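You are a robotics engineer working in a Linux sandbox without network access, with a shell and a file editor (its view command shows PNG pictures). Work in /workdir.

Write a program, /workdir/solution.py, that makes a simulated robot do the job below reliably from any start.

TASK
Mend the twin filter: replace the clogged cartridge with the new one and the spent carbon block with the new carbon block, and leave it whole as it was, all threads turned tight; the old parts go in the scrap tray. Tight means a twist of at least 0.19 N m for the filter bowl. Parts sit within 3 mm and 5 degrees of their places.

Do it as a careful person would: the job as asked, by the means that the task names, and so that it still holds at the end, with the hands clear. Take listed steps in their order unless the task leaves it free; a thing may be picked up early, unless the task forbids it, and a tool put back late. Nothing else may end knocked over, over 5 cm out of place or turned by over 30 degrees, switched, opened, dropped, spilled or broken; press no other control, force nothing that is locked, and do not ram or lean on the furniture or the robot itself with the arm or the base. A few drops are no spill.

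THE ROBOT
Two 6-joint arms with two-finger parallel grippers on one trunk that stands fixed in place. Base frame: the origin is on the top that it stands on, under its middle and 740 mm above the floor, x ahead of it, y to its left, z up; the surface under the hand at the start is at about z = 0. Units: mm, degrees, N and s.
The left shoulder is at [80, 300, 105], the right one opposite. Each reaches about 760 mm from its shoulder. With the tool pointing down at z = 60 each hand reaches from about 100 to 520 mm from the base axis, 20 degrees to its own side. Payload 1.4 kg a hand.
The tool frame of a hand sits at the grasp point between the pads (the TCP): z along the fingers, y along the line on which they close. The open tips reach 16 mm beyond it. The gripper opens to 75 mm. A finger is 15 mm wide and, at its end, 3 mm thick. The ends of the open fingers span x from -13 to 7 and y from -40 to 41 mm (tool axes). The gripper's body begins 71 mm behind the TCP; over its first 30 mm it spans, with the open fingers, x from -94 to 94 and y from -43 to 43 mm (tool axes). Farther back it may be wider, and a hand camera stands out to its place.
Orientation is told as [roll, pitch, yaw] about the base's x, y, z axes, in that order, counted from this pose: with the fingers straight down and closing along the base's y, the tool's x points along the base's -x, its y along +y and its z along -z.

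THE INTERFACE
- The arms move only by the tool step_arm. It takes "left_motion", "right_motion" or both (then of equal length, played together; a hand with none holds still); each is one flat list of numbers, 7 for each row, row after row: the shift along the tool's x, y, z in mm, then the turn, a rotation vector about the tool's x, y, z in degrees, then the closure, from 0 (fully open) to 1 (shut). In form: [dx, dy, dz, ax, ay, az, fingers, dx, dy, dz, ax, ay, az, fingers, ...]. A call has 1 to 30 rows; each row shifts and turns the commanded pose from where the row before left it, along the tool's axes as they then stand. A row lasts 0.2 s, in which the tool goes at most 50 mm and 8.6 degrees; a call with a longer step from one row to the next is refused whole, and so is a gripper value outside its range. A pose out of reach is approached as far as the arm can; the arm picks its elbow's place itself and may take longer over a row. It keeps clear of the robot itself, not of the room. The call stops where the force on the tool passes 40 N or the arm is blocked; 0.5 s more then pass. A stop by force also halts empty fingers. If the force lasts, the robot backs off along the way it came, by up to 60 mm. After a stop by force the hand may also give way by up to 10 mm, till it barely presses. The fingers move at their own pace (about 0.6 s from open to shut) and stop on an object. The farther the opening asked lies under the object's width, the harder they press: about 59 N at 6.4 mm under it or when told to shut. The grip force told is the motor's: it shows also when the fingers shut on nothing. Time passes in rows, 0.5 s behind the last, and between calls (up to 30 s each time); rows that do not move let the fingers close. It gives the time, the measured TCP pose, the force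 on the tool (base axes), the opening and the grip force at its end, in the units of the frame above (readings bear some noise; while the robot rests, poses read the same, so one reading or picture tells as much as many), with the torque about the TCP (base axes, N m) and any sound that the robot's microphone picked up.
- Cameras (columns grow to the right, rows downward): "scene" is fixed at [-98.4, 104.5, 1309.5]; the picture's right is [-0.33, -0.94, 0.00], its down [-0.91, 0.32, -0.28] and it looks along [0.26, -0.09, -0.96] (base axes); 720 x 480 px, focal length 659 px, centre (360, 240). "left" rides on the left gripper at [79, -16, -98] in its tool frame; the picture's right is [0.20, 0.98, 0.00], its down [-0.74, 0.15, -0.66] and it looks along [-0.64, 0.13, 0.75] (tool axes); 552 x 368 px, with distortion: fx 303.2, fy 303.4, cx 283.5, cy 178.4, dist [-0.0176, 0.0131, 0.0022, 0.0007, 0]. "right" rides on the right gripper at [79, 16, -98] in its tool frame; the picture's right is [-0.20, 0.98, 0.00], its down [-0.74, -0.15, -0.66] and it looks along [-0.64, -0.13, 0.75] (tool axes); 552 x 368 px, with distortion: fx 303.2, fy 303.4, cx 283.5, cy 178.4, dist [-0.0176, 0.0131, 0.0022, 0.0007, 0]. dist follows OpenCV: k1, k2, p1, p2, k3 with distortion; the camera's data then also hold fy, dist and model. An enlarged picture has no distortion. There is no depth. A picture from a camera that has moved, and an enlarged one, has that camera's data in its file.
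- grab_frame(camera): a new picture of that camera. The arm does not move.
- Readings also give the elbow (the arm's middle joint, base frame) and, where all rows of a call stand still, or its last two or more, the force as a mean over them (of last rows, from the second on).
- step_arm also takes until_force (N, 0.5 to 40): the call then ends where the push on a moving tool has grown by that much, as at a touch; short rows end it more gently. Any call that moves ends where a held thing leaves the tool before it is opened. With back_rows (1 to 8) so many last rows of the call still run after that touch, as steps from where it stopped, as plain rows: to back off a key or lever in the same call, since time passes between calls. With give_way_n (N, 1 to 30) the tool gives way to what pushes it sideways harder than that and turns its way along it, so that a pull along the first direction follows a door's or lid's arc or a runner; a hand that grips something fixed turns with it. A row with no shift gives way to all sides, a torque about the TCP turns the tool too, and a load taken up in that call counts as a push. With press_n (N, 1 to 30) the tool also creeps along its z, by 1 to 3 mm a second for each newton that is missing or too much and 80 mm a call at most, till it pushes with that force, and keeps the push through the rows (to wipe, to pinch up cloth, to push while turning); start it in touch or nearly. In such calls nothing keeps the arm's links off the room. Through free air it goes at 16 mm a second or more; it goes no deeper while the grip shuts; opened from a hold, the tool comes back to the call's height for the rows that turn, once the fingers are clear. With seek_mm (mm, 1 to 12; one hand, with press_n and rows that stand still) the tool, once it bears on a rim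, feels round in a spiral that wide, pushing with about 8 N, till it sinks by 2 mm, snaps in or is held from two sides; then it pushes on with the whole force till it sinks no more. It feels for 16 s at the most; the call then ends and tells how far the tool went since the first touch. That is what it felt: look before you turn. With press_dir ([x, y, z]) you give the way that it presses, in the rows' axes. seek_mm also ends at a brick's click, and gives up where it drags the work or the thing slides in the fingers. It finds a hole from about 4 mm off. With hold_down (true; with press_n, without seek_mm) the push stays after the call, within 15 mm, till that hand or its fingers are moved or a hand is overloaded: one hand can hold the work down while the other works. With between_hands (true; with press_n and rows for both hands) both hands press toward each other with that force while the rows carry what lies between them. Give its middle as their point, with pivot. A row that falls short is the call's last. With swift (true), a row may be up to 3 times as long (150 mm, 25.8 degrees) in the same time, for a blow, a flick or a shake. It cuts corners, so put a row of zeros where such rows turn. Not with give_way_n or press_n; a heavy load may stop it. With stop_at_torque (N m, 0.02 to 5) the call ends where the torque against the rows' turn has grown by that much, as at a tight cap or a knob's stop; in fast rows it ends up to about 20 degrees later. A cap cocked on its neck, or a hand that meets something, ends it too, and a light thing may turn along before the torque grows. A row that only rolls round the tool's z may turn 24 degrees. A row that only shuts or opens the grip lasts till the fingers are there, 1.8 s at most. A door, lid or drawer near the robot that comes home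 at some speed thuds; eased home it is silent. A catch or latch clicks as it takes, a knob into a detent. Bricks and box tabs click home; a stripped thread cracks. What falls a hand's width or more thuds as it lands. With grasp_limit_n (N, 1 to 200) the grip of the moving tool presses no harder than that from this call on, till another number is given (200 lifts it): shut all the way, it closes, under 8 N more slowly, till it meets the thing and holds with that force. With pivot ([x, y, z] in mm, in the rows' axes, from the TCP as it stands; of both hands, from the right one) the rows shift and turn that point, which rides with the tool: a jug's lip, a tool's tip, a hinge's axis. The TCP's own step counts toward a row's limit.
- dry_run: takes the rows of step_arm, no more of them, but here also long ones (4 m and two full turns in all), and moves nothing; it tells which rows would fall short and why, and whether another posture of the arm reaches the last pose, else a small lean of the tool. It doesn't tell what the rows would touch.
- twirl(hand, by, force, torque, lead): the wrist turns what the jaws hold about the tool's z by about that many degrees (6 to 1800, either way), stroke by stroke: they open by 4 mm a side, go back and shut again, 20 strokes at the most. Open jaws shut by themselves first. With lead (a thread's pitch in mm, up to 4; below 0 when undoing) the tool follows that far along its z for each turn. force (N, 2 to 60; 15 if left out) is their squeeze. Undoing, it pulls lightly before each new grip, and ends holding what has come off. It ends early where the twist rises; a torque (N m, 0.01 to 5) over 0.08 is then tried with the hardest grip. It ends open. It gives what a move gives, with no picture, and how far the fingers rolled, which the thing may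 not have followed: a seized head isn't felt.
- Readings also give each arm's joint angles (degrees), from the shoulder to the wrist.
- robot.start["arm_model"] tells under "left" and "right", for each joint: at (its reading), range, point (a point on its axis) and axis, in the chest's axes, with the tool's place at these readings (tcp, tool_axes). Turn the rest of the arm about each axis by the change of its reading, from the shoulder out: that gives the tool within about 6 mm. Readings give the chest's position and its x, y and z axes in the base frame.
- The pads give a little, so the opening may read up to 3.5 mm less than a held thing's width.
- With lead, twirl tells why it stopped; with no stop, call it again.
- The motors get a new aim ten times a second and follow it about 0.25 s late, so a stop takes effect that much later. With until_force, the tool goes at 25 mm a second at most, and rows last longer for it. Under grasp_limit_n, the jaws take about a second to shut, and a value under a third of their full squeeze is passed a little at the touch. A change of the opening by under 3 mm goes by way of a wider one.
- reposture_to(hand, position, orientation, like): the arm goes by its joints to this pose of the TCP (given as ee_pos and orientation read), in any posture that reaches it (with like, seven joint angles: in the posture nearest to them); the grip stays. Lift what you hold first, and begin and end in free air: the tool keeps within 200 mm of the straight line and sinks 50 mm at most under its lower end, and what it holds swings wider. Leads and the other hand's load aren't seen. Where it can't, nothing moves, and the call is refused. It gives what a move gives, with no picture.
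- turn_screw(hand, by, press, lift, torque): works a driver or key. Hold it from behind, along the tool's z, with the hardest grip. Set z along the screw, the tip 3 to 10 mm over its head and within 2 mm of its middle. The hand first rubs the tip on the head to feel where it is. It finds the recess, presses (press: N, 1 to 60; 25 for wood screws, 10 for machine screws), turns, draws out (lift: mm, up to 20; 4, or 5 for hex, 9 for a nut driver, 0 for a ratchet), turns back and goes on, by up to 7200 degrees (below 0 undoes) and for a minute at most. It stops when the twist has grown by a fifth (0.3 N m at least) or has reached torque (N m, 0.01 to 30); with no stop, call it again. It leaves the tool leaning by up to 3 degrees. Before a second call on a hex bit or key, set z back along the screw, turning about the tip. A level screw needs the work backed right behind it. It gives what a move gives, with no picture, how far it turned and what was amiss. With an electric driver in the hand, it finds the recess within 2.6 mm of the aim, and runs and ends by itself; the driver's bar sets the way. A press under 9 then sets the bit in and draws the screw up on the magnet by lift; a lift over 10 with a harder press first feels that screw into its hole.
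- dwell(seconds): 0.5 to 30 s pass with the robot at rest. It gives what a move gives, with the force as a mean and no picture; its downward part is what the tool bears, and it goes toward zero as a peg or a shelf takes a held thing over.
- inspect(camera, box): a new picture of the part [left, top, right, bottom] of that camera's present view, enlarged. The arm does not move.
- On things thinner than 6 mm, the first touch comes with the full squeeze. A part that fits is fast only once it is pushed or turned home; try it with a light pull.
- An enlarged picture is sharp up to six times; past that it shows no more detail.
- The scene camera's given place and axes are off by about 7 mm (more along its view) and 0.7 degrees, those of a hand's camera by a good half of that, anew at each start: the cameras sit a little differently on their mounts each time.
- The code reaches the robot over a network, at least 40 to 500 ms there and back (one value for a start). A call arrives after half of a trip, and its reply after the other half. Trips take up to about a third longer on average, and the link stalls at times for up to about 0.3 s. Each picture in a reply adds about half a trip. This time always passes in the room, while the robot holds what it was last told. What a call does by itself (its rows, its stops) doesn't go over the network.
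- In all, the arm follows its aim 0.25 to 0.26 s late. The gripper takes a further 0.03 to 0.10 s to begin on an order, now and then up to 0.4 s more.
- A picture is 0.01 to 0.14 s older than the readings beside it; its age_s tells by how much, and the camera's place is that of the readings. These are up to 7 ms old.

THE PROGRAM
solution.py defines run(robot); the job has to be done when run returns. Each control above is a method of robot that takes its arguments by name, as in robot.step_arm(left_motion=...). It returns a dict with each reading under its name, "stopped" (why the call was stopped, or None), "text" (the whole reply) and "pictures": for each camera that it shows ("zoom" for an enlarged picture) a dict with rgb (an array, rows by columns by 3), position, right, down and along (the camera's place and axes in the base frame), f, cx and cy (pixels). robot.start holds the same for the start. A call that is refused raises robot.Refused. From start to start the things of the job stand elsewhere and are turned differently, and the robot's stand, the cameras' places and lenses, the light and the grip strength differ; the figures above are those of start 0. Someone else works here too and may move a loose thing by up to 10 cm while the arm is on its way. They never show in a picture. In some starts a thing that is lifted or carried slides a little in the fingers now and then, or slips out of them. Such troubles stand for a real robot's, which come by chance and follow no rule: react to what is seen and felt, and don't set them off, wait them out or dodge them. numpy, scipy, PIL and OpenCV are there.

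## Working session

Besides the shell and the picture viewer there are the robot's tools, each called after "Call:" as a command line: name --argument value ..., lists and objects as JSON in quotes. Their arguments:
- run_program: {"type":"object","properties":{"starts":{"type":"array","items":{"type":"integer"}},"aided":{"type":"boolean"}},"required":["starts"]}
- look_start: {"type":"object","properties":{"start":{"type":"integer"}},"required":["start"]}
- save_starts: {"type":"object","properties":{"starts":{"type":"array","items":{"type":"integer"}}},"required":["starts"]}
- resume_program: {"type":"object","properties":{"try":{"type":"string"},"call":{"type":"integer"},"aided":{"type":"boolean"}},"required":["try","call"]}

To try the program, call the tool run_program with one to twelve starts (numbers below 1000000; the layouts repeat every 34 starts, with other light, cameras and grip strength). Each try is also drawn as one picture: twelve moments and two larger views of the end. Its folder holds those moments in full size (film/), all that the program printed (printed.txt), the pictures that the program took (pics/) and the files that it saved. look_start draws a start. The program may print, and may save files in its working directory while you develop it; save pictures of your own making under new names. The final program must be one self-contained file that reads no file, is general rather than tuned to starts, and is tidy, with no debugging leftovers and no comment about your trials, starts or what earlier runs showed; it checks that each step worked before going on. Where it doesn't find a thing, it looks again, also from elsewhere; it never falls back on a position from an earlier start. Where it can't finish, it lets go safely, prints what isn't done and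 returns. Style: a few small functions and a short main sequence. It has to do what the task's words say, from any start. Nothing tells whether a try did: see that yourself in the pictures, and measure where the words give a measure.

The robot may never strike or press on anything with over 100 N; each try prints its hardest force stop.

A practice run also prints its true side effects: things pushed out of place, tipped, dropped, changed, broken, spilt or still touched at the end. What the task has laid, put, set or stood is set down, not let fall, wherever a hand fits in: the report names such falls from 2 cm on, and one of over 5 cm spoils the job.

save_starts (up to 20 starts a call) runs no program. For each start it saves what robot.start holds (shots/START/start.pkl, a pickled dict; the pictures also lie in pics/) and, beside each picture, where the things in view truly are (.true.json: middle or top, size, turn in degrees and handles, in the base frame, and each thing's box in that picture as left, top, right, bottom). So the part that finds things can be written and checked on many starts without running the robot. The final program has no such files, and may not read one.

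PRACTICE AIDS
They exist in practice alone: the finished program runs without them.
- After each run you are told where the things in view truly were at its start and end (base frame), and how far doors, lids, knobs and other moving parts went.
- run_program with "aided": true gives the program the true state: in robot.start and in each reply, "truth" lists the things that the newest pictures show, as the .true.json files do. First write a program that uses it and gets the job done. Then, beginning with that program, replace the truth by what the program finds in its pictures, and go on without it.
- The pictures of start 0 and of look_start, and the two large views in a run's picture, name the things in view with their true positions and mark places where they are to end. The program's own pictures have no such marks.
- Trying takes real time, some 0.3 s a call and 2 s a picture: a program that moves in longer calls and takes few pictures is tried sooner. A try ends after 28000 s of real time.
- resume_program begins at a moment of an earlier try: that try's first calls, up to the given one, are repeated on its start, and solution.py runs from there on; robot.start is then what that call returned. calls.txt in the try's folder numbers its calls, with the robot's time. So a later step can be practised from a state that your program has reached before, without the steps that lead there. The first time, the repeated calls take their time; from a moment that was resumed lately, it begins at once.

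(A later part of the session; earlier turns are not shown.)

```bash
cd /workdir; ls; ls src dev runs; wc -l src/*.py; cat build.sh; cat src/a_geom.py src/b_shapes.py
```

```text
__pycache__
build.sh
dev
m0.png
m1.png
m2.png
m3.png
m4.png
m5.png
pics
runs
shots
solution.py
src
start0
t.png
tab.py
dev:
b_vision.py
cal0.py
cal1.py
close.pkl
cls.py
collect.py
cov.py
data.py
e1.py
e2.py
e3.py
e4.py
e5.py
e6.py
e7.py
e8.py
ed.py
elb.py
ev.py
ev2.py
f0.py
f1.py
fits.pkl
g1.py
g2.py
geo.py
hook.py
k1.py
k2.py
k3.py
kin.py
lag.py
lib0.py
mkexp.py
mnt.py
mont.py
mounts.pkl
ov.py
pic.py
q.py
r1.py
replay.py
resume_head.py
shape.py
shape2.py
sift0.py
t1.py
tr.py
v1.py
v2.py
vis0.py
wall.py

runs:
003_start0
004_start0
005_start0
006_start0
007_start0
008_start0
009_start0
010_start1
010_start10
010_start13
010_start18
010_start2
010_start20
010_start4
010_start7
011_start0
012_start0
013_start0
014_start0
015_start0
016_start0
016_start1
016_start6
017_start1
017_start13
017_start2
017_start22
017_start3
017_start31
017_start4
017_start6
018_start10
018_start11
018_start12
018_start14
018_start38
018_start47
018_start5
018_start56
018_start7
018_start8
018_start9
019_start12
020_start12

src:
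a_geom.py
b_shapes.py
c_vision.py
d_arm.py
e_task.py
  143 src/a_geom.py
  106 src/b_shapes.py
  179 src/c_vision.py
  267 src/d_arm.py
  521 src/e_task.py
 1216 total
#!/bin/bash
cd /workdir
if [ "$1" = final ]; then cat src/[a-z]_*.py | grep -v '# DEV$' > solution.py; else cat src/[a-z]_*.py dev/hook.py > solution.py; fi
python -m py_compile solution.py
"""Mend the twin filter: swap its cartridge and its carbon block and screw both bowls tight.

Each arm finds the filter with its hand camera and calibrates itself on it. From then on all places
are kept in the filter's frame: origin on the table under its middle, y toward the sediment bowl.
Units are mm, degrees, N and N m.
"""
from collections import namedtuple
from functools import partial, reduce
from itertools import product

import cv2
import numpy as np
from scipy.optimize import least_squares


class Trouble(Exception):
    """The job can't go on."""


class Setback(Trouble):
    """A step has to be begun again, after a search for the things that are missing."""

    def __init__(self, why, *missing):
        super().__init__(why)
        self.missing = missing


# ---------------------------------------------------------------- geometry

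Pose = namedtuple("Pose", "p R")
X, Y, Z = np.eye(3)
ORIGIN = Pose(np.zeros(3), np.eye(3))


def rot(vector):
    return cv2.Rodrigues(np.radians(np.asarray(vector, float)))[0]


def rotvec(matrix):
    return np.degrees(cv2.Rodrigues(matrix)[0].ravel())


def unit(v):
    return v / np.maximum(np.linalg.norm(v, axis=-1, keepdims=True), 1e-9)


def ramp(x, low, high):
    return np.clip((x - low) / (high - low), 0, 1)


def upright(point, yaw=0.0):
    return Pose(np.asarray(point, float), rot(yaw * Z))


def tipped(point, angle, yaw=0.0):
    """A pose whose z axis is tipped from the upright toward the yaw."""
    return Pose(np.asarray(point, float), rot(yaw * Z) @ rot(angle * Y))


def yaw_of(pose, near=0):
    return near + (np.degrees(np.arctan2(-pose.R[0, 1], pose.R[1, 1])) - near + 180) % 360 - 180


def apart(a, b):
    """Distance between points as seen from above."""
    return np.linalg.norm(a[..., :2] - b[..., :2], axis=-1)


def shifted(pose, by):
    return Pose(pose.p + by, pose.R)


def compose(a, b):
    return Pose(a.p + a.R @ b.p, a.R @ b.R)


def relative(a, b):
    """Pose b as seen from pose a."""
    return Pose(a.R.T @ (b.p - a.p), a.R.T @ b.R)


def moved(pose, step):
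    """The pose after a step along and about its own axes."""
    return compose(pose, Pose(step[:3], rot(step[3:])))


def step_between(a, b):
    """The step that moves pose a onto pose b."""
    between = relative(a, b)
    return np.concatenate([between.p, rotvec(between.R)])


def jacobian(function, x, step=0.01):
    base = function(x)
    return base, np.stack([(function(x + step * e) - base) / step for e in np.eye(len(x))], -1)


def linearised(sight, state):
    """The pose that sight(state) gives, and how it steps as the state changes."""
    pose = sight(state)
    return pose, jacobian(lambda x: step_between(pose, sight(x)), state)[1]


def tool_axes(roll, pitch, yaw):
    return rot(yaw * Z) @ rot(pitch * Y) @ rot(roll * X) @ np.diag([-1.0, 1.0, -1.0])


class Chain:
    """Kinematics of one arm."""

    JOINTS = [0, 1, 3, 4, 5, 6]

    def __init__(self, model, chest):
        self.rest = np.array(model["at"])[self.JOINTS]
        self.low, self.high = np.array(model["range"])[self.JOINTS].T
        self.points = np.array(model["point"])[self.JOINTS] + chest
        self.axes = unit(np.array(model["axis"])[self.JOINTS])
        self.tool = Pose(np.array(model["tcp"]) + chest, rot(rotvec(np.array(model["tool_axes"]).T)))

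    def links(self, q):
        """Tool pose, and the place and direction of each joint's axis."""
        link, points, axes = ORIGIN, [], []
        for point, axis, angle in zip(self.points, self.axes, q - self.rest):
            turn = rot(axis * angle)
            link = compose(link, Pose(point - turn @ point, turn))
            points.append(link.p + link.R @ point)
            axes.append(link.R @ axis)
        return compose(link, self.tool), np.array(points), np.array(axes)

    def forward(self, q):
        return self.links(q)[0]

    def inverse(self, pose, q):
        """Joint angles near q that give the pose, or None."""
        for _ in range(20):
            tool, points, axes = self.links(q)
            miss = np.concatenate([pose.p - tool.p, rotvec(pose.R @ tool.R.T)])
            if np.abs(miss).max() < 0.02:
                return q
            rates = np.vstack([np.radians(np.cross(axes, tool.p - points)).T, axes.T])
            step = np.linalg.lstsq(rates, miss, rcond=1e-4)[0]
            q = q + step * min(1, 30 / np.abs(step).max())
        return None


# ---------------------------------------------------------------- what things look like

NOT_WOOD, WHITE, DARK, BLUE, GREEN, GLASS, INK = range(7)

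# A shape is a list of convex pieces; each hides the outlines of those before it.
Piece = namedtuple("Piece", "cloud tint")

# A pattern is a list of level regions that should (weight > 0) or should not have a tint.
Patch = namedtuple("Patch", "z tint region weight")

# A way to rest on the table: tipped by an angle, it shows a pattern at one of some yaws.
Rest = namedtuple("Rest", "angle yaws pattern")

Kind = namedtuple("Kind", "radius height shape rests")


def drum(radius, low, high):
    angles = np.linspace(0, 2 * np.pi, 48, endpoint=False)
    return np.array([[radius * np.cos(a), radius * np.sin(a), z] for z in (low, high) for a in angles])


def rounded_box(half_x, half_y, height, radius):
    ball = [tipped(ORIGIN.p, *angles).R[:, 2] for angles in product(np.linspace(0, 180, 9), np.arange(0, 360, 22.5))]
    corners = np.array([[x * (half_x - radius), y * (half_y - radius), z]
                        for x in (-1, 1) for y in (-1, 1) for z in (radius, height - radius)])
    return np.unique((corners[:, None] + radius * np.array(ball)).reshape(-1, 3).round(3), axis=0)


def beyond(points, half_x, half_y):
    """How far points lie outside a rectangle, as seen from above."""
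    return np.maximum(abs(points[..., 0]) - half_x, abs(points[..., 1]) - half_y)


def ring(inner, outer, centre=ORIGIN.p):
    return lambda points: abs(2 * apart(points, centre) - inner - outer) <= outer - inner


def border(half_x, half_y, inner, outer, x=0):
    return lambda points: abs(2 * beyond(points - x * X, half_x, half_y) - inner - outer) <= outer - inner


def placed(shape, pose):
    return [Piece(piece.cloud @ pose.R.T + pose.p, piece.tint) for piece in shape]


def resting(kind, spot, angle, yaw=0.0):
    """The pose of a thing's foot when the thing rests, tipped by 0, 90 or 180 degrees, with its middle over a spot."""
    pose = tipped(spot + (kind.radius if angle == 90 else kind.height / 2) * Z, angle, yaw)
    return shifted(pose, -kind.height / 2 * pose.R[:, 2])


# Cross-sections of a finger in the tool frame: z, front x, back x, thickness.
FINGER = [[16.7, 4.4, -7.4, 2.65], [-11.9, 6.3, -29, 6.2], [-44.3, 7.6, -47.9, 18.3],
          [-56, 8, -98, 25], [-72, 8, -100, 25]]


def fingers(gap, sections=len(FINGER)):
    corners = np.array([[[[x, side * (gap / 2 + y), z] for x in (front, back) for y in (0, thick)]
                         for z, front, back, thick in FINGER[:sections]] for side in (-1, 1)])
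    return [Piece(np.vstack(pair), NOT_WOOD) for finger in corners for pair in zip(finger, finger[1:])]


CARTRIDGE_SHAPE = [Piece(drum(20.9, 0, 7), BLUE), Piece(drum(20.5, 8, 85), None), Piece(drum(20.9, 84.7, 92), BLUE)]
CARTRIDGE = Kind(21, 92, CARTRIDGE_SHAPE, [
    Rest(0, [0], [Patch(92, BLUE, ring(0, 17), 2), Patch(92, BLUE, ring(26, 34), -1)]),
    Rest(90, range(90, 270, 10), [Patch(26, BLUE, border(5, 16, -99, 0, x), 1) for x in (-43, 43)]
         + [Patch(26, BLUE, border(24, 20, -99, 0), -0.5), Patch(26, BLUE, border(46, 21, 14, 24), -0.5)])])

BLOCK = Kind(21, 92, [Piece(drum(20.7, 0, 92), INK)], [
    Rest(0, [0], [Patch(z, DARK, ring(0, 16), 1) for z in (10, 50, 92)]
         + [Patch(z, DARK, ring(27, 35), -1) for z in (10, 92)]),
    Rest(90, range(90, 270, 10), [Patch(21, DARK, border(46, 21, -99, -3), 1),
                                  Patch(21, DARK, border(46, 21, 8, 18), -1)])])

GLASS_WALL = np.vstack([drum(19.15 + 9 * np.cos(a), 17, 92.6 + 9 * np.sin(a)) for a in np.radians([0, 22, 45, 67, 90])])
BOWL = Kind(29.5, 102.5, [Piece(GLASS_WALL, GLASS), Piece(drum(29.45, 0.4, 17), BLUE)], [
    Rest(angle, [0], [Patch(z, BLUE, ring(23, 30), 2), Patch(z, BLUE, ring(0, 12), -0.5),
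                      Patch(z, BLUE, ring(38, 46), -1)]) for angle, z in ((0, 8), (180, 94))] + [
    Rest(90, range(0, 360, 10), [Patch(32, BLUE, border(8, 27, -99, 0, -43), 1.5),
                                 Patch(30, NOT_WOOD, border(38, 24, -99, 0, 8), 0.5),
                                 Patch(30, BLUE, border(51, 29, 12, 22), -0.5)])])

TRAY_SIZE, TRAY_FLOOR = (85, 65), 4
TRAY_RIM = rounded_box(*TRAY_SIZE, 30, 12) * [1, 1, 0]
TRAY = Kind(107, 30, [Piece(np.vstack([TRAY_RIM + 3 * Z, TRAY_RIM + 29 * Z]), GREEN)], [
    Rest(0, range(0, 180, 5), [Patch(28, GREEN, border(*TRAY_SIZE, -99, -3), 1),
                               Patch(28, GREEN, border(*TRAY_SIZE, 3, 15), -1)])])

SEDIMENT, CARBON = np.array([0, 52, 28.0]), np.array([0, -52, 28.0])
THREAD_PITCH, THREAD_DEPTH, TIGHT = 3.0, 6.5, 0.19

BASE_SIZE = (50, 100)
FILTER_SHAPE = ([Piece(rounded_box(11.8, 122, 5.2, 0), NOT_WOOD), Piece(rounded_box(50.15, 100.1, 28, 4.7), NOT_WOOD)]
                + placed(BOWL.shape, upright(CARBON)) + placed(BOWL.shape + CARTRIDGE_SHAPE[2:], upright(SEDIMENT)))
FILTER_PATTERN = [
    Patch(28, NOT_WOOD, border(*BASE_SIZE, -99, -3), 1), Patch(28, WHITE, border(*BASE_SIZE, -16, -4), 1),
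    Patch(14, NOT_WOOD, border(*BASE_SIZE, 8, 22), -1.5), Patch(14, BLUE, ring(0, 7, 60 * X + 60 * Y), 0.2),
    Patch(36, BLUE, ring(22, 30, SEDIMENT), 0.5), Patch(36, BLUE, ring(22, 30, CARBON), 0.5),
    Patch(120, BLUE, ring(0, 18, SEDIMENT), 0.5), Patch(120, BLUE, ring(0, 18, CARBON), -0.5)]

# Fixed obstacles as upright posts (x, y, radius, top): the filter's in its own frame, the robot's in its own.
FITTINGS = [(37, -91, 5, 105), (46, -106, 8, 112), (56, -122, 8, 112), (64, -135, 8, 108), (60, 60, 9, 22)]
ROBOT_FEET = [(0, 0, 58, 65), (0, 0, 46, 115), (-25, 0, 43, 220), (60, 300, 68, 160), (60, -300, 68, 160)]
WALL_Y = -515
```

```bash
cd /workdir; cat src/c_vision.py
```

```text
# ---------------------------------------------------------------- pictures

# A fitted pose. For a pose that lies a step away the misfit is root @ step - rest.
# Of the outline's points that can be seen, count lie on an edge.
Fit = namedtuple("Fit", "pose root rest count seen")


def sample(image, uv):
    flat = uv.astype(np.float32).reshape(len(uv), -1, 2)
    values = cv2.remap(image, flat[..., 0], flat[..., 1], cv2.INTER_LINEAR, borderMode=cv2.BORDER_CONSTANT)
    return values.reshape(uv.shape[:-1] + image.shape[2:])


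def grown(mask, pixels):
    return cv2.dilate(mask, np.ones((2 * pixels + 1,) * 2))


def tint_maps(colour, grey_mask, free):
    """How much each pixel has each tint; the colour cast is taken from what is known to be grey."""
    log = np.log(colour)
    r, g, b = (log - np.median((log - log[..., 1:2])[grey_mask], axis=0)).transpose(2, 0, 1)
    green = ramp(g - np.maximum(r, b), 0.05, 0.14)
    blue = ramp(b - r, 0.12, 0.40) * (1 - green)
    wood = ramp(r - b, 0.12, 0.36) * (1 - green)
    table = wood * free > 0.5
    neutral = 1 - green - blue - wood
    white = neutral * ramp(b - np.percentile(b[table] if table.any() else b, 35), 0.4, 0.9)
    dark = neutral - 0.7 * white
    return np.stack([1 - wood, white, dark, blue, green, np.clip(3 * (b - r), -3, 1), 0.6 * dark - r]).astype(np.float32)


class View:
    """A picture of a hand camera. The poses that its methods take are in the camera's frame."""

    def __init__(self, picture, tool, gap, margin):
        self.focal = np.array([picture["f"], picture.get("fy", picture["f"])])
        self.centre = np.array([picture["cx"], picture["cy"]]) - 0.5
        self.dist = picture.get("dist", np.zeros(5))
        self.colour = cv2.GaussianBlur(picture["rgb"].astype(np.float32), (0, 0), 0.8) + 5
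        hand = self.cover(fingers(gap), tool)
        self.inside = np.zeros_like(hand)
        self.inside[3:-75, 3:-3] = 1
        self.free = self.inside * (1 - grown(hand, margin))
        self.tints = tint_maps(self.colour, grown(1 - hand, 12) == 0, self.free)

    def project(self, points, pose):
        q = points @ pose.R.T + pose.p
        x, y = np.moveaxis(q[..., :2] / np.maximum(q[..., 2:], 5), -1, 0)
        k1, k2, p1, p2, k3 = self.dist
        r = np.minimum(x * x + y * y, 2)
        gain = 1 + r * (k1 + r * (k2 + r * k3))
        bent = [x * gain + 2 * p1 * x * y + p2 * (r + 2 * x * x), y * gain + p1 * (r + 2 * y * y) + 2 * p2 * x * y]
        return np.clip(np.stack(bent, -1) * self.focal + self.centre, -9000, 9000)

    def cover(self, shape, pose):
        """Mask of the pixels that a shape takes up."""
        mask = np.zeros(self.colour.shape[:2], np.float32)
        for piece in shape:
            cv2.fillConvexPoly(mask, cv2.convexHull(self.project(piece.cloud, pose).round().astype(np.int32)), 1)
        return mask

    def outline(self, shape, pose):
        """Points on the unhidden outlines of a shape, their outward normals in the picture and their tints."""
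        hidden, found = np.zeros_like(self.free), []
        for piece in reversed(shape):
            if piece.tint is not None:
                uv = self.project(piece.cloud, pose)
                hull = cv2.convexHull(uv.astype(np.float32), returnPoints=False).ravel()
                hull = np.append(hull, hull[0])
                run = np.append(0, np.cumsum(np.linalg.norm(np.diff(uv[hull], axis=0), axis=1) + 1e-6))
                marks = np.linspace(0, run[-1], int(np.clip(run[-1] / 4, 8, 300)), endpoint=False)
                ahead, points, behind = (np.stack([np.interp((marks + d) % run[-1], run, c) for c in piece.cloud[hull].T], -1)
                                         for d in (1, 0, -1))
                along = unit(self.project(ahead, pose) - self.project(behind, pose))
                keep = sample(hidden, self.project(points, pose)) == 0
                found.append((points[keep], along[keep, ::-1] * [1, -1], np.full(keep.sum(), piece.tint)))
            hidden = np.maximum(hidden, grown(self.cover([piece], pose), 1))
        return [np.concatenate(column) for column in zip(*found)]

    def contrast(self, uv, normals, tints, width, free):
        """How much more the inside of an edge has its tint than the outside; zero where it can't be seen."""
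        result = np.zeros(uv.shape[:-1], np.float32)
        for tint in np.unique(tints):
            rows = tints == tint
            step = width * normals[rows, None]
            result[rows] = sample(self.tints[tint], uv[rows] - step) - sample(self.tints[tint], uv[rows] + step)
        return np.clip(result, -1, 1) * sample(free, uv)

    def slopes(self, points, pose):
        """The points' places in the picture, and their rates for a step of the shape."""
        return jacobian(lambda step: self.project(points, moved(pose, step)), np.zeros(6))

    def search(self, shape, pose, spread, free):
        """Coarse fit: sample ever closer round the poses whose outline best parts the colours."""
        points, normals, tints = self.outline(shape, pose)
        few = slice(None, None, len(points) // 120 + 1)
        uv, slopes = self.slopes(points[few], pose)
        mean, scatter, random = np.zeros(6), np.eye(6) * 1.5, np.random.default_rng(0)
        for width in (7, 5, 3.5, 2.5):
            trials = mean + random.standard_normal((1500, 6)) @ scatter.T
            places = uv[:, None] + (slopes @ spread @ trials.T).transpose(0, 2, 1)
            score = self.contrast(places, normals[few], tints[few], width, free).sum(0) - 0.3 * (trials ** 2).sum(1)
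            best = trials[np.argsort(score)[-30:]]
            mean, scatter = best[-5:].mean(0), np.linalg.cholesky(1.5 * np.cov(best.T) + 1e-6 * np.eye(6))
        return mean

    def edge_shifts(self, uv, normals, tints, reach, free):
        """Distance from each outline point to the nearest edge of its tint, and how clear that edge is."""
        steps = np.arange(-reach, reach + 0.1, 0.25)
        lines, across = uv[:, None] + steps[:, None] * normals[:, None], normals[:, None]
        sharp = np.linalg.norm(sample(self.colour, lines - across) - sample(self.colour, lines + across), axis=2)
        peak = np.zeros(sharp.shape, bool)
        peak[:, 1:-1] = (sharp[:, 1:-1] >= sharp[:, :-2]) & (sharp[:, 1:-1] > sharp[:, 2:])
        merit = peak * ramp(self.contrast(lines, normals, tints, 2, free), 0.1, 0.5) * ramp(sharp, 4, 16)
        best = (merit * np.sqrt(sharp) * (1 - 0.5 * (steps / reach) ** 2)).argmax(1)
        return steps[best], merit[np.arange(len(uv)), best]

    def align(self, shape, guess, spread, free):
        """Fit a shape's pose to the picture. The guess is off by a step of spread @ (unit normal noise)."""
        state = self.search(shape, guess, spread, free)
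        for reach in (6, 4, 3, 3):
            pose = moved(guess, spread @ state)
            points, normals, tints = self.outline(shape, pose)
            uv, slopes = self.slopes(points, pose)
            shifts, merit = self.edge_shifts(uv, normals, tints, reach, free)
            rates = np.einsum("ni,nij->nj", normals, slopes)
            rows, change = rates @ spread, np.zeros(6)
            for scale in (reach / 2, reach / 4, reach / 6, reach / 6):
                weight = merit / (1 + ((shifts - rows @ change) / scale) ** 2)
                change = np.linalg.solve((rows.T * weight) @ rows + np.eye(6), (rows.T * weight) @ shifts - state)
            state = state + change
        misses = shifts - rows @ change
        count = (merit * (np.abs(misses) < 1.2)).sum()
        basis, root = np.linalg.qr(np.vstack([rates * np.sqrt(weight)[:, None], 1e-6 * np.eye(6)]))
        self.debug = (uv, normals, shifts, merit, misses, points, tints)  # DEV
        rest = basis[:-6].T @ (misses * np.sqrt(weight))
        return Fit(moved(guess, spread @ state), root, rest, count, sample(free, uv).sum())


class TableMap:
    """What several views show on level planes over the table, on a grid in the robot's frame."""

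    CELL = 4
    GRID = np.mgrid[-20:640:CELL, -540:540:CELL, :1][..., 0].transpose(1, 2, 0)
    OFFSETS = np.mgrid[-140:141:CELL, -140:141:CELL, :1][..., 0].transpose(1, 2, 0)

    def __init__(self, views, stand):
        self.views, self.stand, self.layers = views, stand, {}
        self.points = (self.GRID @ stand.R.T + stand.p) * [1, 1, 0]
        bare = np.max([cv2.blur(seen * (1 - value), (3, 3)) for seen, value in self.readings(0, NOT_WOOD)], axis=0)
        bare = np.pad(bare > 0.5, 1).astype(np.uint8)
        self.bare_room = self.CELL * cv2.distanceTransform(bare, cv2.DIST_L2, 5)[1:-1, 1:-1]

    def readings(self, z, tint):
        """For each view: where the plane is in sight, and its tint there."""
        for view in self.views:
            uv = view.project(self.points + z * Z, relative(view.camera(), ORIGIN))
            yield sample(view.free, uv), sample(view.tints[tint], uv)

    def layer(self, z, tint):
        if (z, tint) not in self.layers:
            seen, value = np.array(list(self.readings(z, tint))).transpose(1, 0, 2, 3)
            self.layers[z, tint] = (seen * (2 * value - 1)).sum(0) / (seen.sum(0) + 0.2)
        return self.layers[z, tint]

    def matches(self, pattern, yaws, allowed=True, count=3):
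        """The best places for a pattern, as (score up to 1, point, yaw)."""
        scores = np.zeros((len(yaws),) + self.GRID.shape[:2], np.float32)
        for (score, yaw), patch in product(zip(scores, yaws), pattern):
            kernel = patch.region(self.OFFSETS @ rot(yaw * Z)).astype(np.float32)
            layer = self.layer(patch.z, patch.tint)
            score += patch.weight * cv2.filter2D(layer, -1, kernel / kernel.sum(), borderType=cv2.BORDER_CONSTANT)
        scores = scores * allowed / sum(abs(patch.weight) for patch in pattern)
        for _ in range(count):
            k, i, j = np.unravel_index(scores.argmax(), scores.shape)
            yield scores[k, i, j], self.points[i, j], yaws[k] + yaw_of(self.stand)
            scores[:, apart(self.points, self.points[i, j]) < 30] = -1
```

```bash
cd /workdir; cat src/d_arm.py
```

```text
# ---------------------------------------------------------------- one arm

OPEN = 75.0
CRUISE, OVERHEAD = 238.0, 160.0
PARKED = np.array([-7, -8, 85, 72, 90, 0.0])


def rows_needed(a, b, speed, turn):
    step = step_between(a, b)
    return max(np.linalg.norm(step[:3]) / speed, np.linalg.norm(step[3:]) / turn)


def stand_off(tool):
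    """Where the hand looks from, before it closes in on a thing and after it has left it."""
    return shifted(tool, 55 * Z - 25 * unit(tool.R[:, 2] * [1, 1, 0]) * min(1, 8 * np.hypot(*tool.R[:2, 2])))


class Arm:
    """Moves one arm by true poses in the filter's frame, and learns from pictures how its readings err."""

    # Errors of the joint zeros (6), the shoulder's sag (1), the arm's stand (6) and the camera's mount (6).
    USUAL = np.concatenate([np.zeros(6), [0.008], np.zeros(12)])
    SIGMA = np.array([1, 1, 1, 2.5, 2.5, 2.5, 0.005, 25, 25, 7, 0.7, 0.7, 4, 2.5, 2.5, 5, 0.3, 0.3, 0.4])
    LOOSENESS = np.diag([0.5, 0.5, 0.5, 0.15, 0.15, 0.15]) ** 2

    def __init__(self, robot, name):
        self.robot, self.name, self.reply = robot, name, robot.start
        self.chain = Chain(robot.start["arm_model"][name], np.array(robot.start["chest position"]))
        picture = robot.start["pictures"][name]
        axes = rot(rotvec(np.array([picture["right"], picture["down"], picture["along"]]).T))
        self.given_mount = relative(self.read_pose(), Pose(np.array(picture["position"]), axes))
        self.forget()
        self.command, self.free_moves = self.read_pose(), 0
        self.opening, self.load, self.grip = OPEN, None, None

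    # -- readings and the model of their errors

    def forget(self):
        self.given_stand, self.sightings = ORIGIN, []
        self.state, self.doubt = np.zeros(len(self.SIGMA)), np.eye(len(self.SIGMA))

    def read(self, key):
        return self.reply[f"{self.name}_{key}"]

    def read_pose(self):
        return Pose(np.array(self.read("ee_pos")), tool_axes(*self.read("orientation")))

    def joints(self):
        return np.array(self.read("joint angles"))[Chain.JOINTS]

    def errors(self, state):
        return self.USUAL + self.SIGMA * (self.state if state is None else state)

    def stand(self, state=None):
        return moved(self.given_stand, self.errors(state)[7:13])

    def mount(self, state=None):
        return moved(self.given_mount, self.errors(state)[13:])

    def bend(self, q, state=None):
        errors = self.errors(state)
        return errors[:6] + errors[6] * q * [0, 1, 0, 0, 0, 0]

    def tool(self, q=None, state=None):
        q = self.joints() if q is None else q
        return compose(self.stand(state), self.chain.forward(q + self.bend(q, state)))

    def camera(self, q, state=None):
        return compose(self.tool(q, state), self.mount(state))

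    def load_pose(self, tool=None):
        return compose(tool or self.tool(), relative(self.grip, ORIGIN))

    def note_grip(self, pose):
        """Note how the tool holds a load that has this pose; parts are round, so their own turn is left out."""
        grip = relative(pose, self.tool())
        self.grip = compose(upright(ORIGIN.p, -yaw_of(grip)), grip)

    def foot(self):
        return compose(self.stand(), upright(self.chain.points[0])).p

    def heading(self, point):
        x, y, _ = point - self.foot()
        return np.degrees(np.arctan2(y, x))

    def solve(self, pose, margin=3):
        """Joint readings that bring the tool to a true pose, or None."""
        heading, sense = self.heading(pose.p), np.sign(self.chain.axes[[0, 5], 2])
        roll = yaw_of(pose, heading) - heading
        seed = np.array([sense[0] * (heading - yaw_of(self.stand())), 15, 90, 65, 90, sense[1] * roll])
        q = self.chain.inverse(relative(self.stand(), pose), seed)
        if q is None:
            return None
        elbow = compose(self.stand(), upright(self.chain.links(q)[1][2])).p
        q = q - self.bend(q - self.bend(q))
        return q if min(*(q - self.chain.low), *(self.chain.high - q), elbow[1] - WALL_Y - 72) > margin else None

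    # -- looking

    def look(self):
        self.send([np.zeros(6)])
        picture = self.robot.grab_frame(camera=self.name)["pictures"][self.name]
        view = View(picture, relative(self.mount(), ORIGIN), self.read("finger_gap"), 4 if self.sightings else 12)
        view.camera = partial(self.camera, self.joints())
        view.rgb = picture["rgb"]  # DEV
        if self.load:
            self.measure_grip(view)
            view.free *= 1 - grown(view.cover(self.load.kind.shape, relative(view.camera(), self.load_pose())), 8)
        return view

    def measure_grip(self, view):
        """See how the load sits in the fingers; it may have slid down or swung."""
        def fit(slack, slide=0, swing=0):
            held = shifted(relative(self.grip, ORIGIN), -slide * self.tool().R[2])

            def sight(x):
                return relative(self.mount(), compose(moved(tipped(ORIGIN.p, swing), x * slack), held))
            fit = view.align(self.load.kind.shape, *linearised(sight, np.zeros(6)), view.inside)
            if slack[0] == 1: note("held", self.load.name, fit.count, fit.seen, step_between(sight(np.zeros(6)), fit.pose), view=view)  # DEV
            return fit

        near = fit([1, 0.5, 1, 0.5, 0.5, 0.01])
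        far = max((fit([3, 0.5, 5, 0.5, 5, 0.01], *start) for start in product((0, 15, 30), (-14, 0, 14))),
                  key=lambda fit: fit.count)
        best = far if far.count > 1.2 * near.count + 5 else near
        if best is far: note("SLID", far.count, far.seen, step_between(near.pose, far.pose), arm=self)  # DEV
        if best.count > 35:
            self.note_grip(compose(view.camera(), best.pose))

    def learn(self, view, shape, sight, free, share):
        """Fit a shape whose place in the camera's frame is sight(state), and refine the calibration by it."""
        guess, rates = linearised(sight, self.state)
        fit = view.align(shape, guess, np.linalg.cholesky(rates @ self.doubt @ rates.T + 4 * self.LOOSENESS), free)
        note(self.name, "learn", len(shape), fit.count, fit.seen, step_between(guess, fit.pose), view=view)  # DEV
        if fit.count < max(50, share * fit.seen):
            return False
        trust = np.linalg.inv(np.linalg.cholesky(np.eye(6) + fit.root @ self.LOOSENESS @ fit.root.T))
        self.sightings.append(lambda state: trust @ (fit.root @ step_between(fit.pose, sight(state)) - fit.rest))
        for spare in (30, 6):
            misfit, rates = jacobian(lambda state: np.concatenate([s(state) for s in self.sightings]), self.state)
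            weight = np.repeat(1 / (1 + (misfit.reshape(-1, 6) ** 2).sum(1) / spare ** 2), 6)
            weighted = rates.T * (weight if len(self.sightings) > 4 else 1)
            self.doubt = np.linalg.inv(weighted @ rates + np.eye(len(self.state)))
            self.state = self.state - self.doubt @ (weighted @ misfit + self.state)
        return True

    def learn_mount(self, view):
        shape = fingers(self.read("finger_gap"), 3)
        return self.learn(view, shape, lambda state: relative(self.mount(state), ORIGIN), view.inside, 0.2)

    def learn_filter(self, view):
        return self.learn(view, FILTER_SHAPE, lambda state: relative(view.camera(state), ORIGIN), view.free, 0.4)

    def aim(self, target, height, wrist):
        """Joint angles with the given wrist at which the target shows just above the finger tips."""
        def miss(q):
            tool = self.tool(np.append(q, wrist))
            seen = relative(compose(tool, self.mount()), upright(target)).p
            return [(tool.p[2] - height) / 10, seen[0] / seen[2], seen[1] / seen[2] + 0.25]
        guess = [np.sign(self.chain.axes[0, 2]) * (self.heading(target) - yaw_of(self.stand())), 0, 90]
        return np.append(least_squares(miss, guess, bounds=([-180, -28, 40], [180, 70, 145])).x, wrist)

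    # -- moving

    def send(self, rows, **options):
        """Play rows, keeping track of the commanded pose and of the load; returns why they were stopped, or None."""
        for first in range(0, len(rows), 30):
            motion = [float(x) for row in rows[first:first + 30] for x in (*row, 1 - self.opening / OPEN)]
            self.reply = self.robot.step_arm(**{self.name + "_motion": motion}, **options)
            stop = self.reply["stopped"]
            self.command = reduce(moved, rows[first:first + 30], self.command)
            if stop or "press_n" in options:
                self.command, self.free_moves = self.read_pose(), 0
            if self.load and (self.read("finger_gap") < 2 * self.load.kind.radius - 12 or "left the tool" in str(stop)):
                thing, self.load = self.load, None
                thing.pose = thing.home
                raise Setback(f"the {thing.name} slipped out of the fingers", thing)
            if stop:
                note(self.name, "stopped", stop.split(";")[0].split(":")[-1][:60], self.read("force"), self.read("ft_torque"))  # DEV
                return stop
        return None

    def set_fingers(self, opening, force=200):
        self.opening = opening
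        self.send([np.zeros(6)], grasp_limit_n=force)

    def trace(self, joints_at, speed=40, turn=8, lead=False, **options):
        """Go along joints_at(0..1) at so many mm and degrees a row; with lead, the command keeps its lead."""
        count, excess = 1, np.inf
        while excess > 1 and count < 90:
            path = [joints_at(t) for t in np.linspace(0, 1, count + 1)]
            if any(q is None for q in path):
                raise Trouble(f"the {self.name} arm can't reach")
            path = [self.chain.forward(q) for q in path]
            excess = max(rows_needed(a, b, speed, turn) for a, b in zip(path, path[1:]))
            count = max(count + 1, int(count * excess))
        poses = [self.read_pose() if lead else self.command]
        for pose in path[1:]:
            start, parts = poses[-1], int(rows_needed(poses[-1], pose, 49, 8.5)) + 1
            poses += [moved(start, step_between(start, pose) * (k + 1) / parts) for k in range(parts)]
        return self.send([step_between(a, b) for a, b in zip(poses, poses[1:])], **options)

    def arrived(self, stop):
        """End a move through free air, after which the reading tells about where the command lies."""
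        if stop:
            raise Trouble(f"the {self.name} arm was {stop}")
        self.free_moves += 1
        self.command = moved(self.command, max(1 / self.free_moves, 0.2) * step_between(self.command, self.read_pose()))

    def swing(self, goal, speed=40):
        """A move in joint space; the elbow keeps the tool from dipping under both ends."""
        if goal is None:
            raise Trouble(f"the {self.name} arm can't reach")
        start = self.joints()
        floor = min(self.tool(q).p[2] for q in (start, goal))

        def joints_at(t):
            q = start + t * (goal - start)
            return q - np.eye(6)[2] * max(floor - self.tool(q).p[2], 0) / 5
        self.arrived(self.trace(joints_at, speed))

    def slide(self, pose, speed=15, **options):
        """A straight move of the tool; returns why it was stopped, or None."""
        start = self.tool()
        step = step_between(start, pose)
        return self.trace(lambda t: self.solve(moved(start, t * step), margin=-5), speed, **options)

    def settle(self, pose):
        """Push the command on until the soft joints have really got to a nearby pose."""
        for _ in range(3):
            miss = step_between(self.tool(), pose)
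            if np.linalg.norm(miss[:3]) < 1 and np.linalg.norm(miss[3:]) < 0.6:
                break
            self.slide(pose, lead=True)

    def back_off(self):
        self.arrived(self.slide(stand_off(self.tool())))

    def cruising_height(self, pose):
        """The height at which the tool, turned as in this pose, and its load pass over everything."""
        pieces = placed(self.load.kind.shape, self.load_pose(pose)) if self.load else []
        return max([CRUISE] + [OVERHEAD + pose.p[2] - piece.cloud[:, 2].min() for piece in pieces])

    def above(self, pose):
        """Joint angles at cruising height over a pose, leaning and shifted outward as far as the arm needs."""
        point = np.append(pose.p[:2], max(pose.p[2], self.cruising_height(pose)))
        outward = rot(self.heading(point) * Z) @ X
        solutions = (self.solve(Pose(point + shift * outward, rot(lean * np.cross(outward, Z)) @ pose.R), margin=5)
                     for lean, shift in sorted(product(range(0, 60, 3), range(0, 100, 20)), key=sum))
        return next((q for q in solutions if q is not None), None)

    def rise(self):
        if self.tool().p[2] < self.cruising_height(self.tool()) - 15:
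            self.swing(self.above(self.tool()), 30)

    def travel(self, pose):
        """Up, across and down to a pose."""
        self.rise()
        self.swing(self.above(pose))
        self.swing(self.solve(pose, margin=0), 30)

    def retire(self):
        if np.abs(self.joints() - PARKED).max() > 8:
            self.rise()
            self.swing(PARKED)
```

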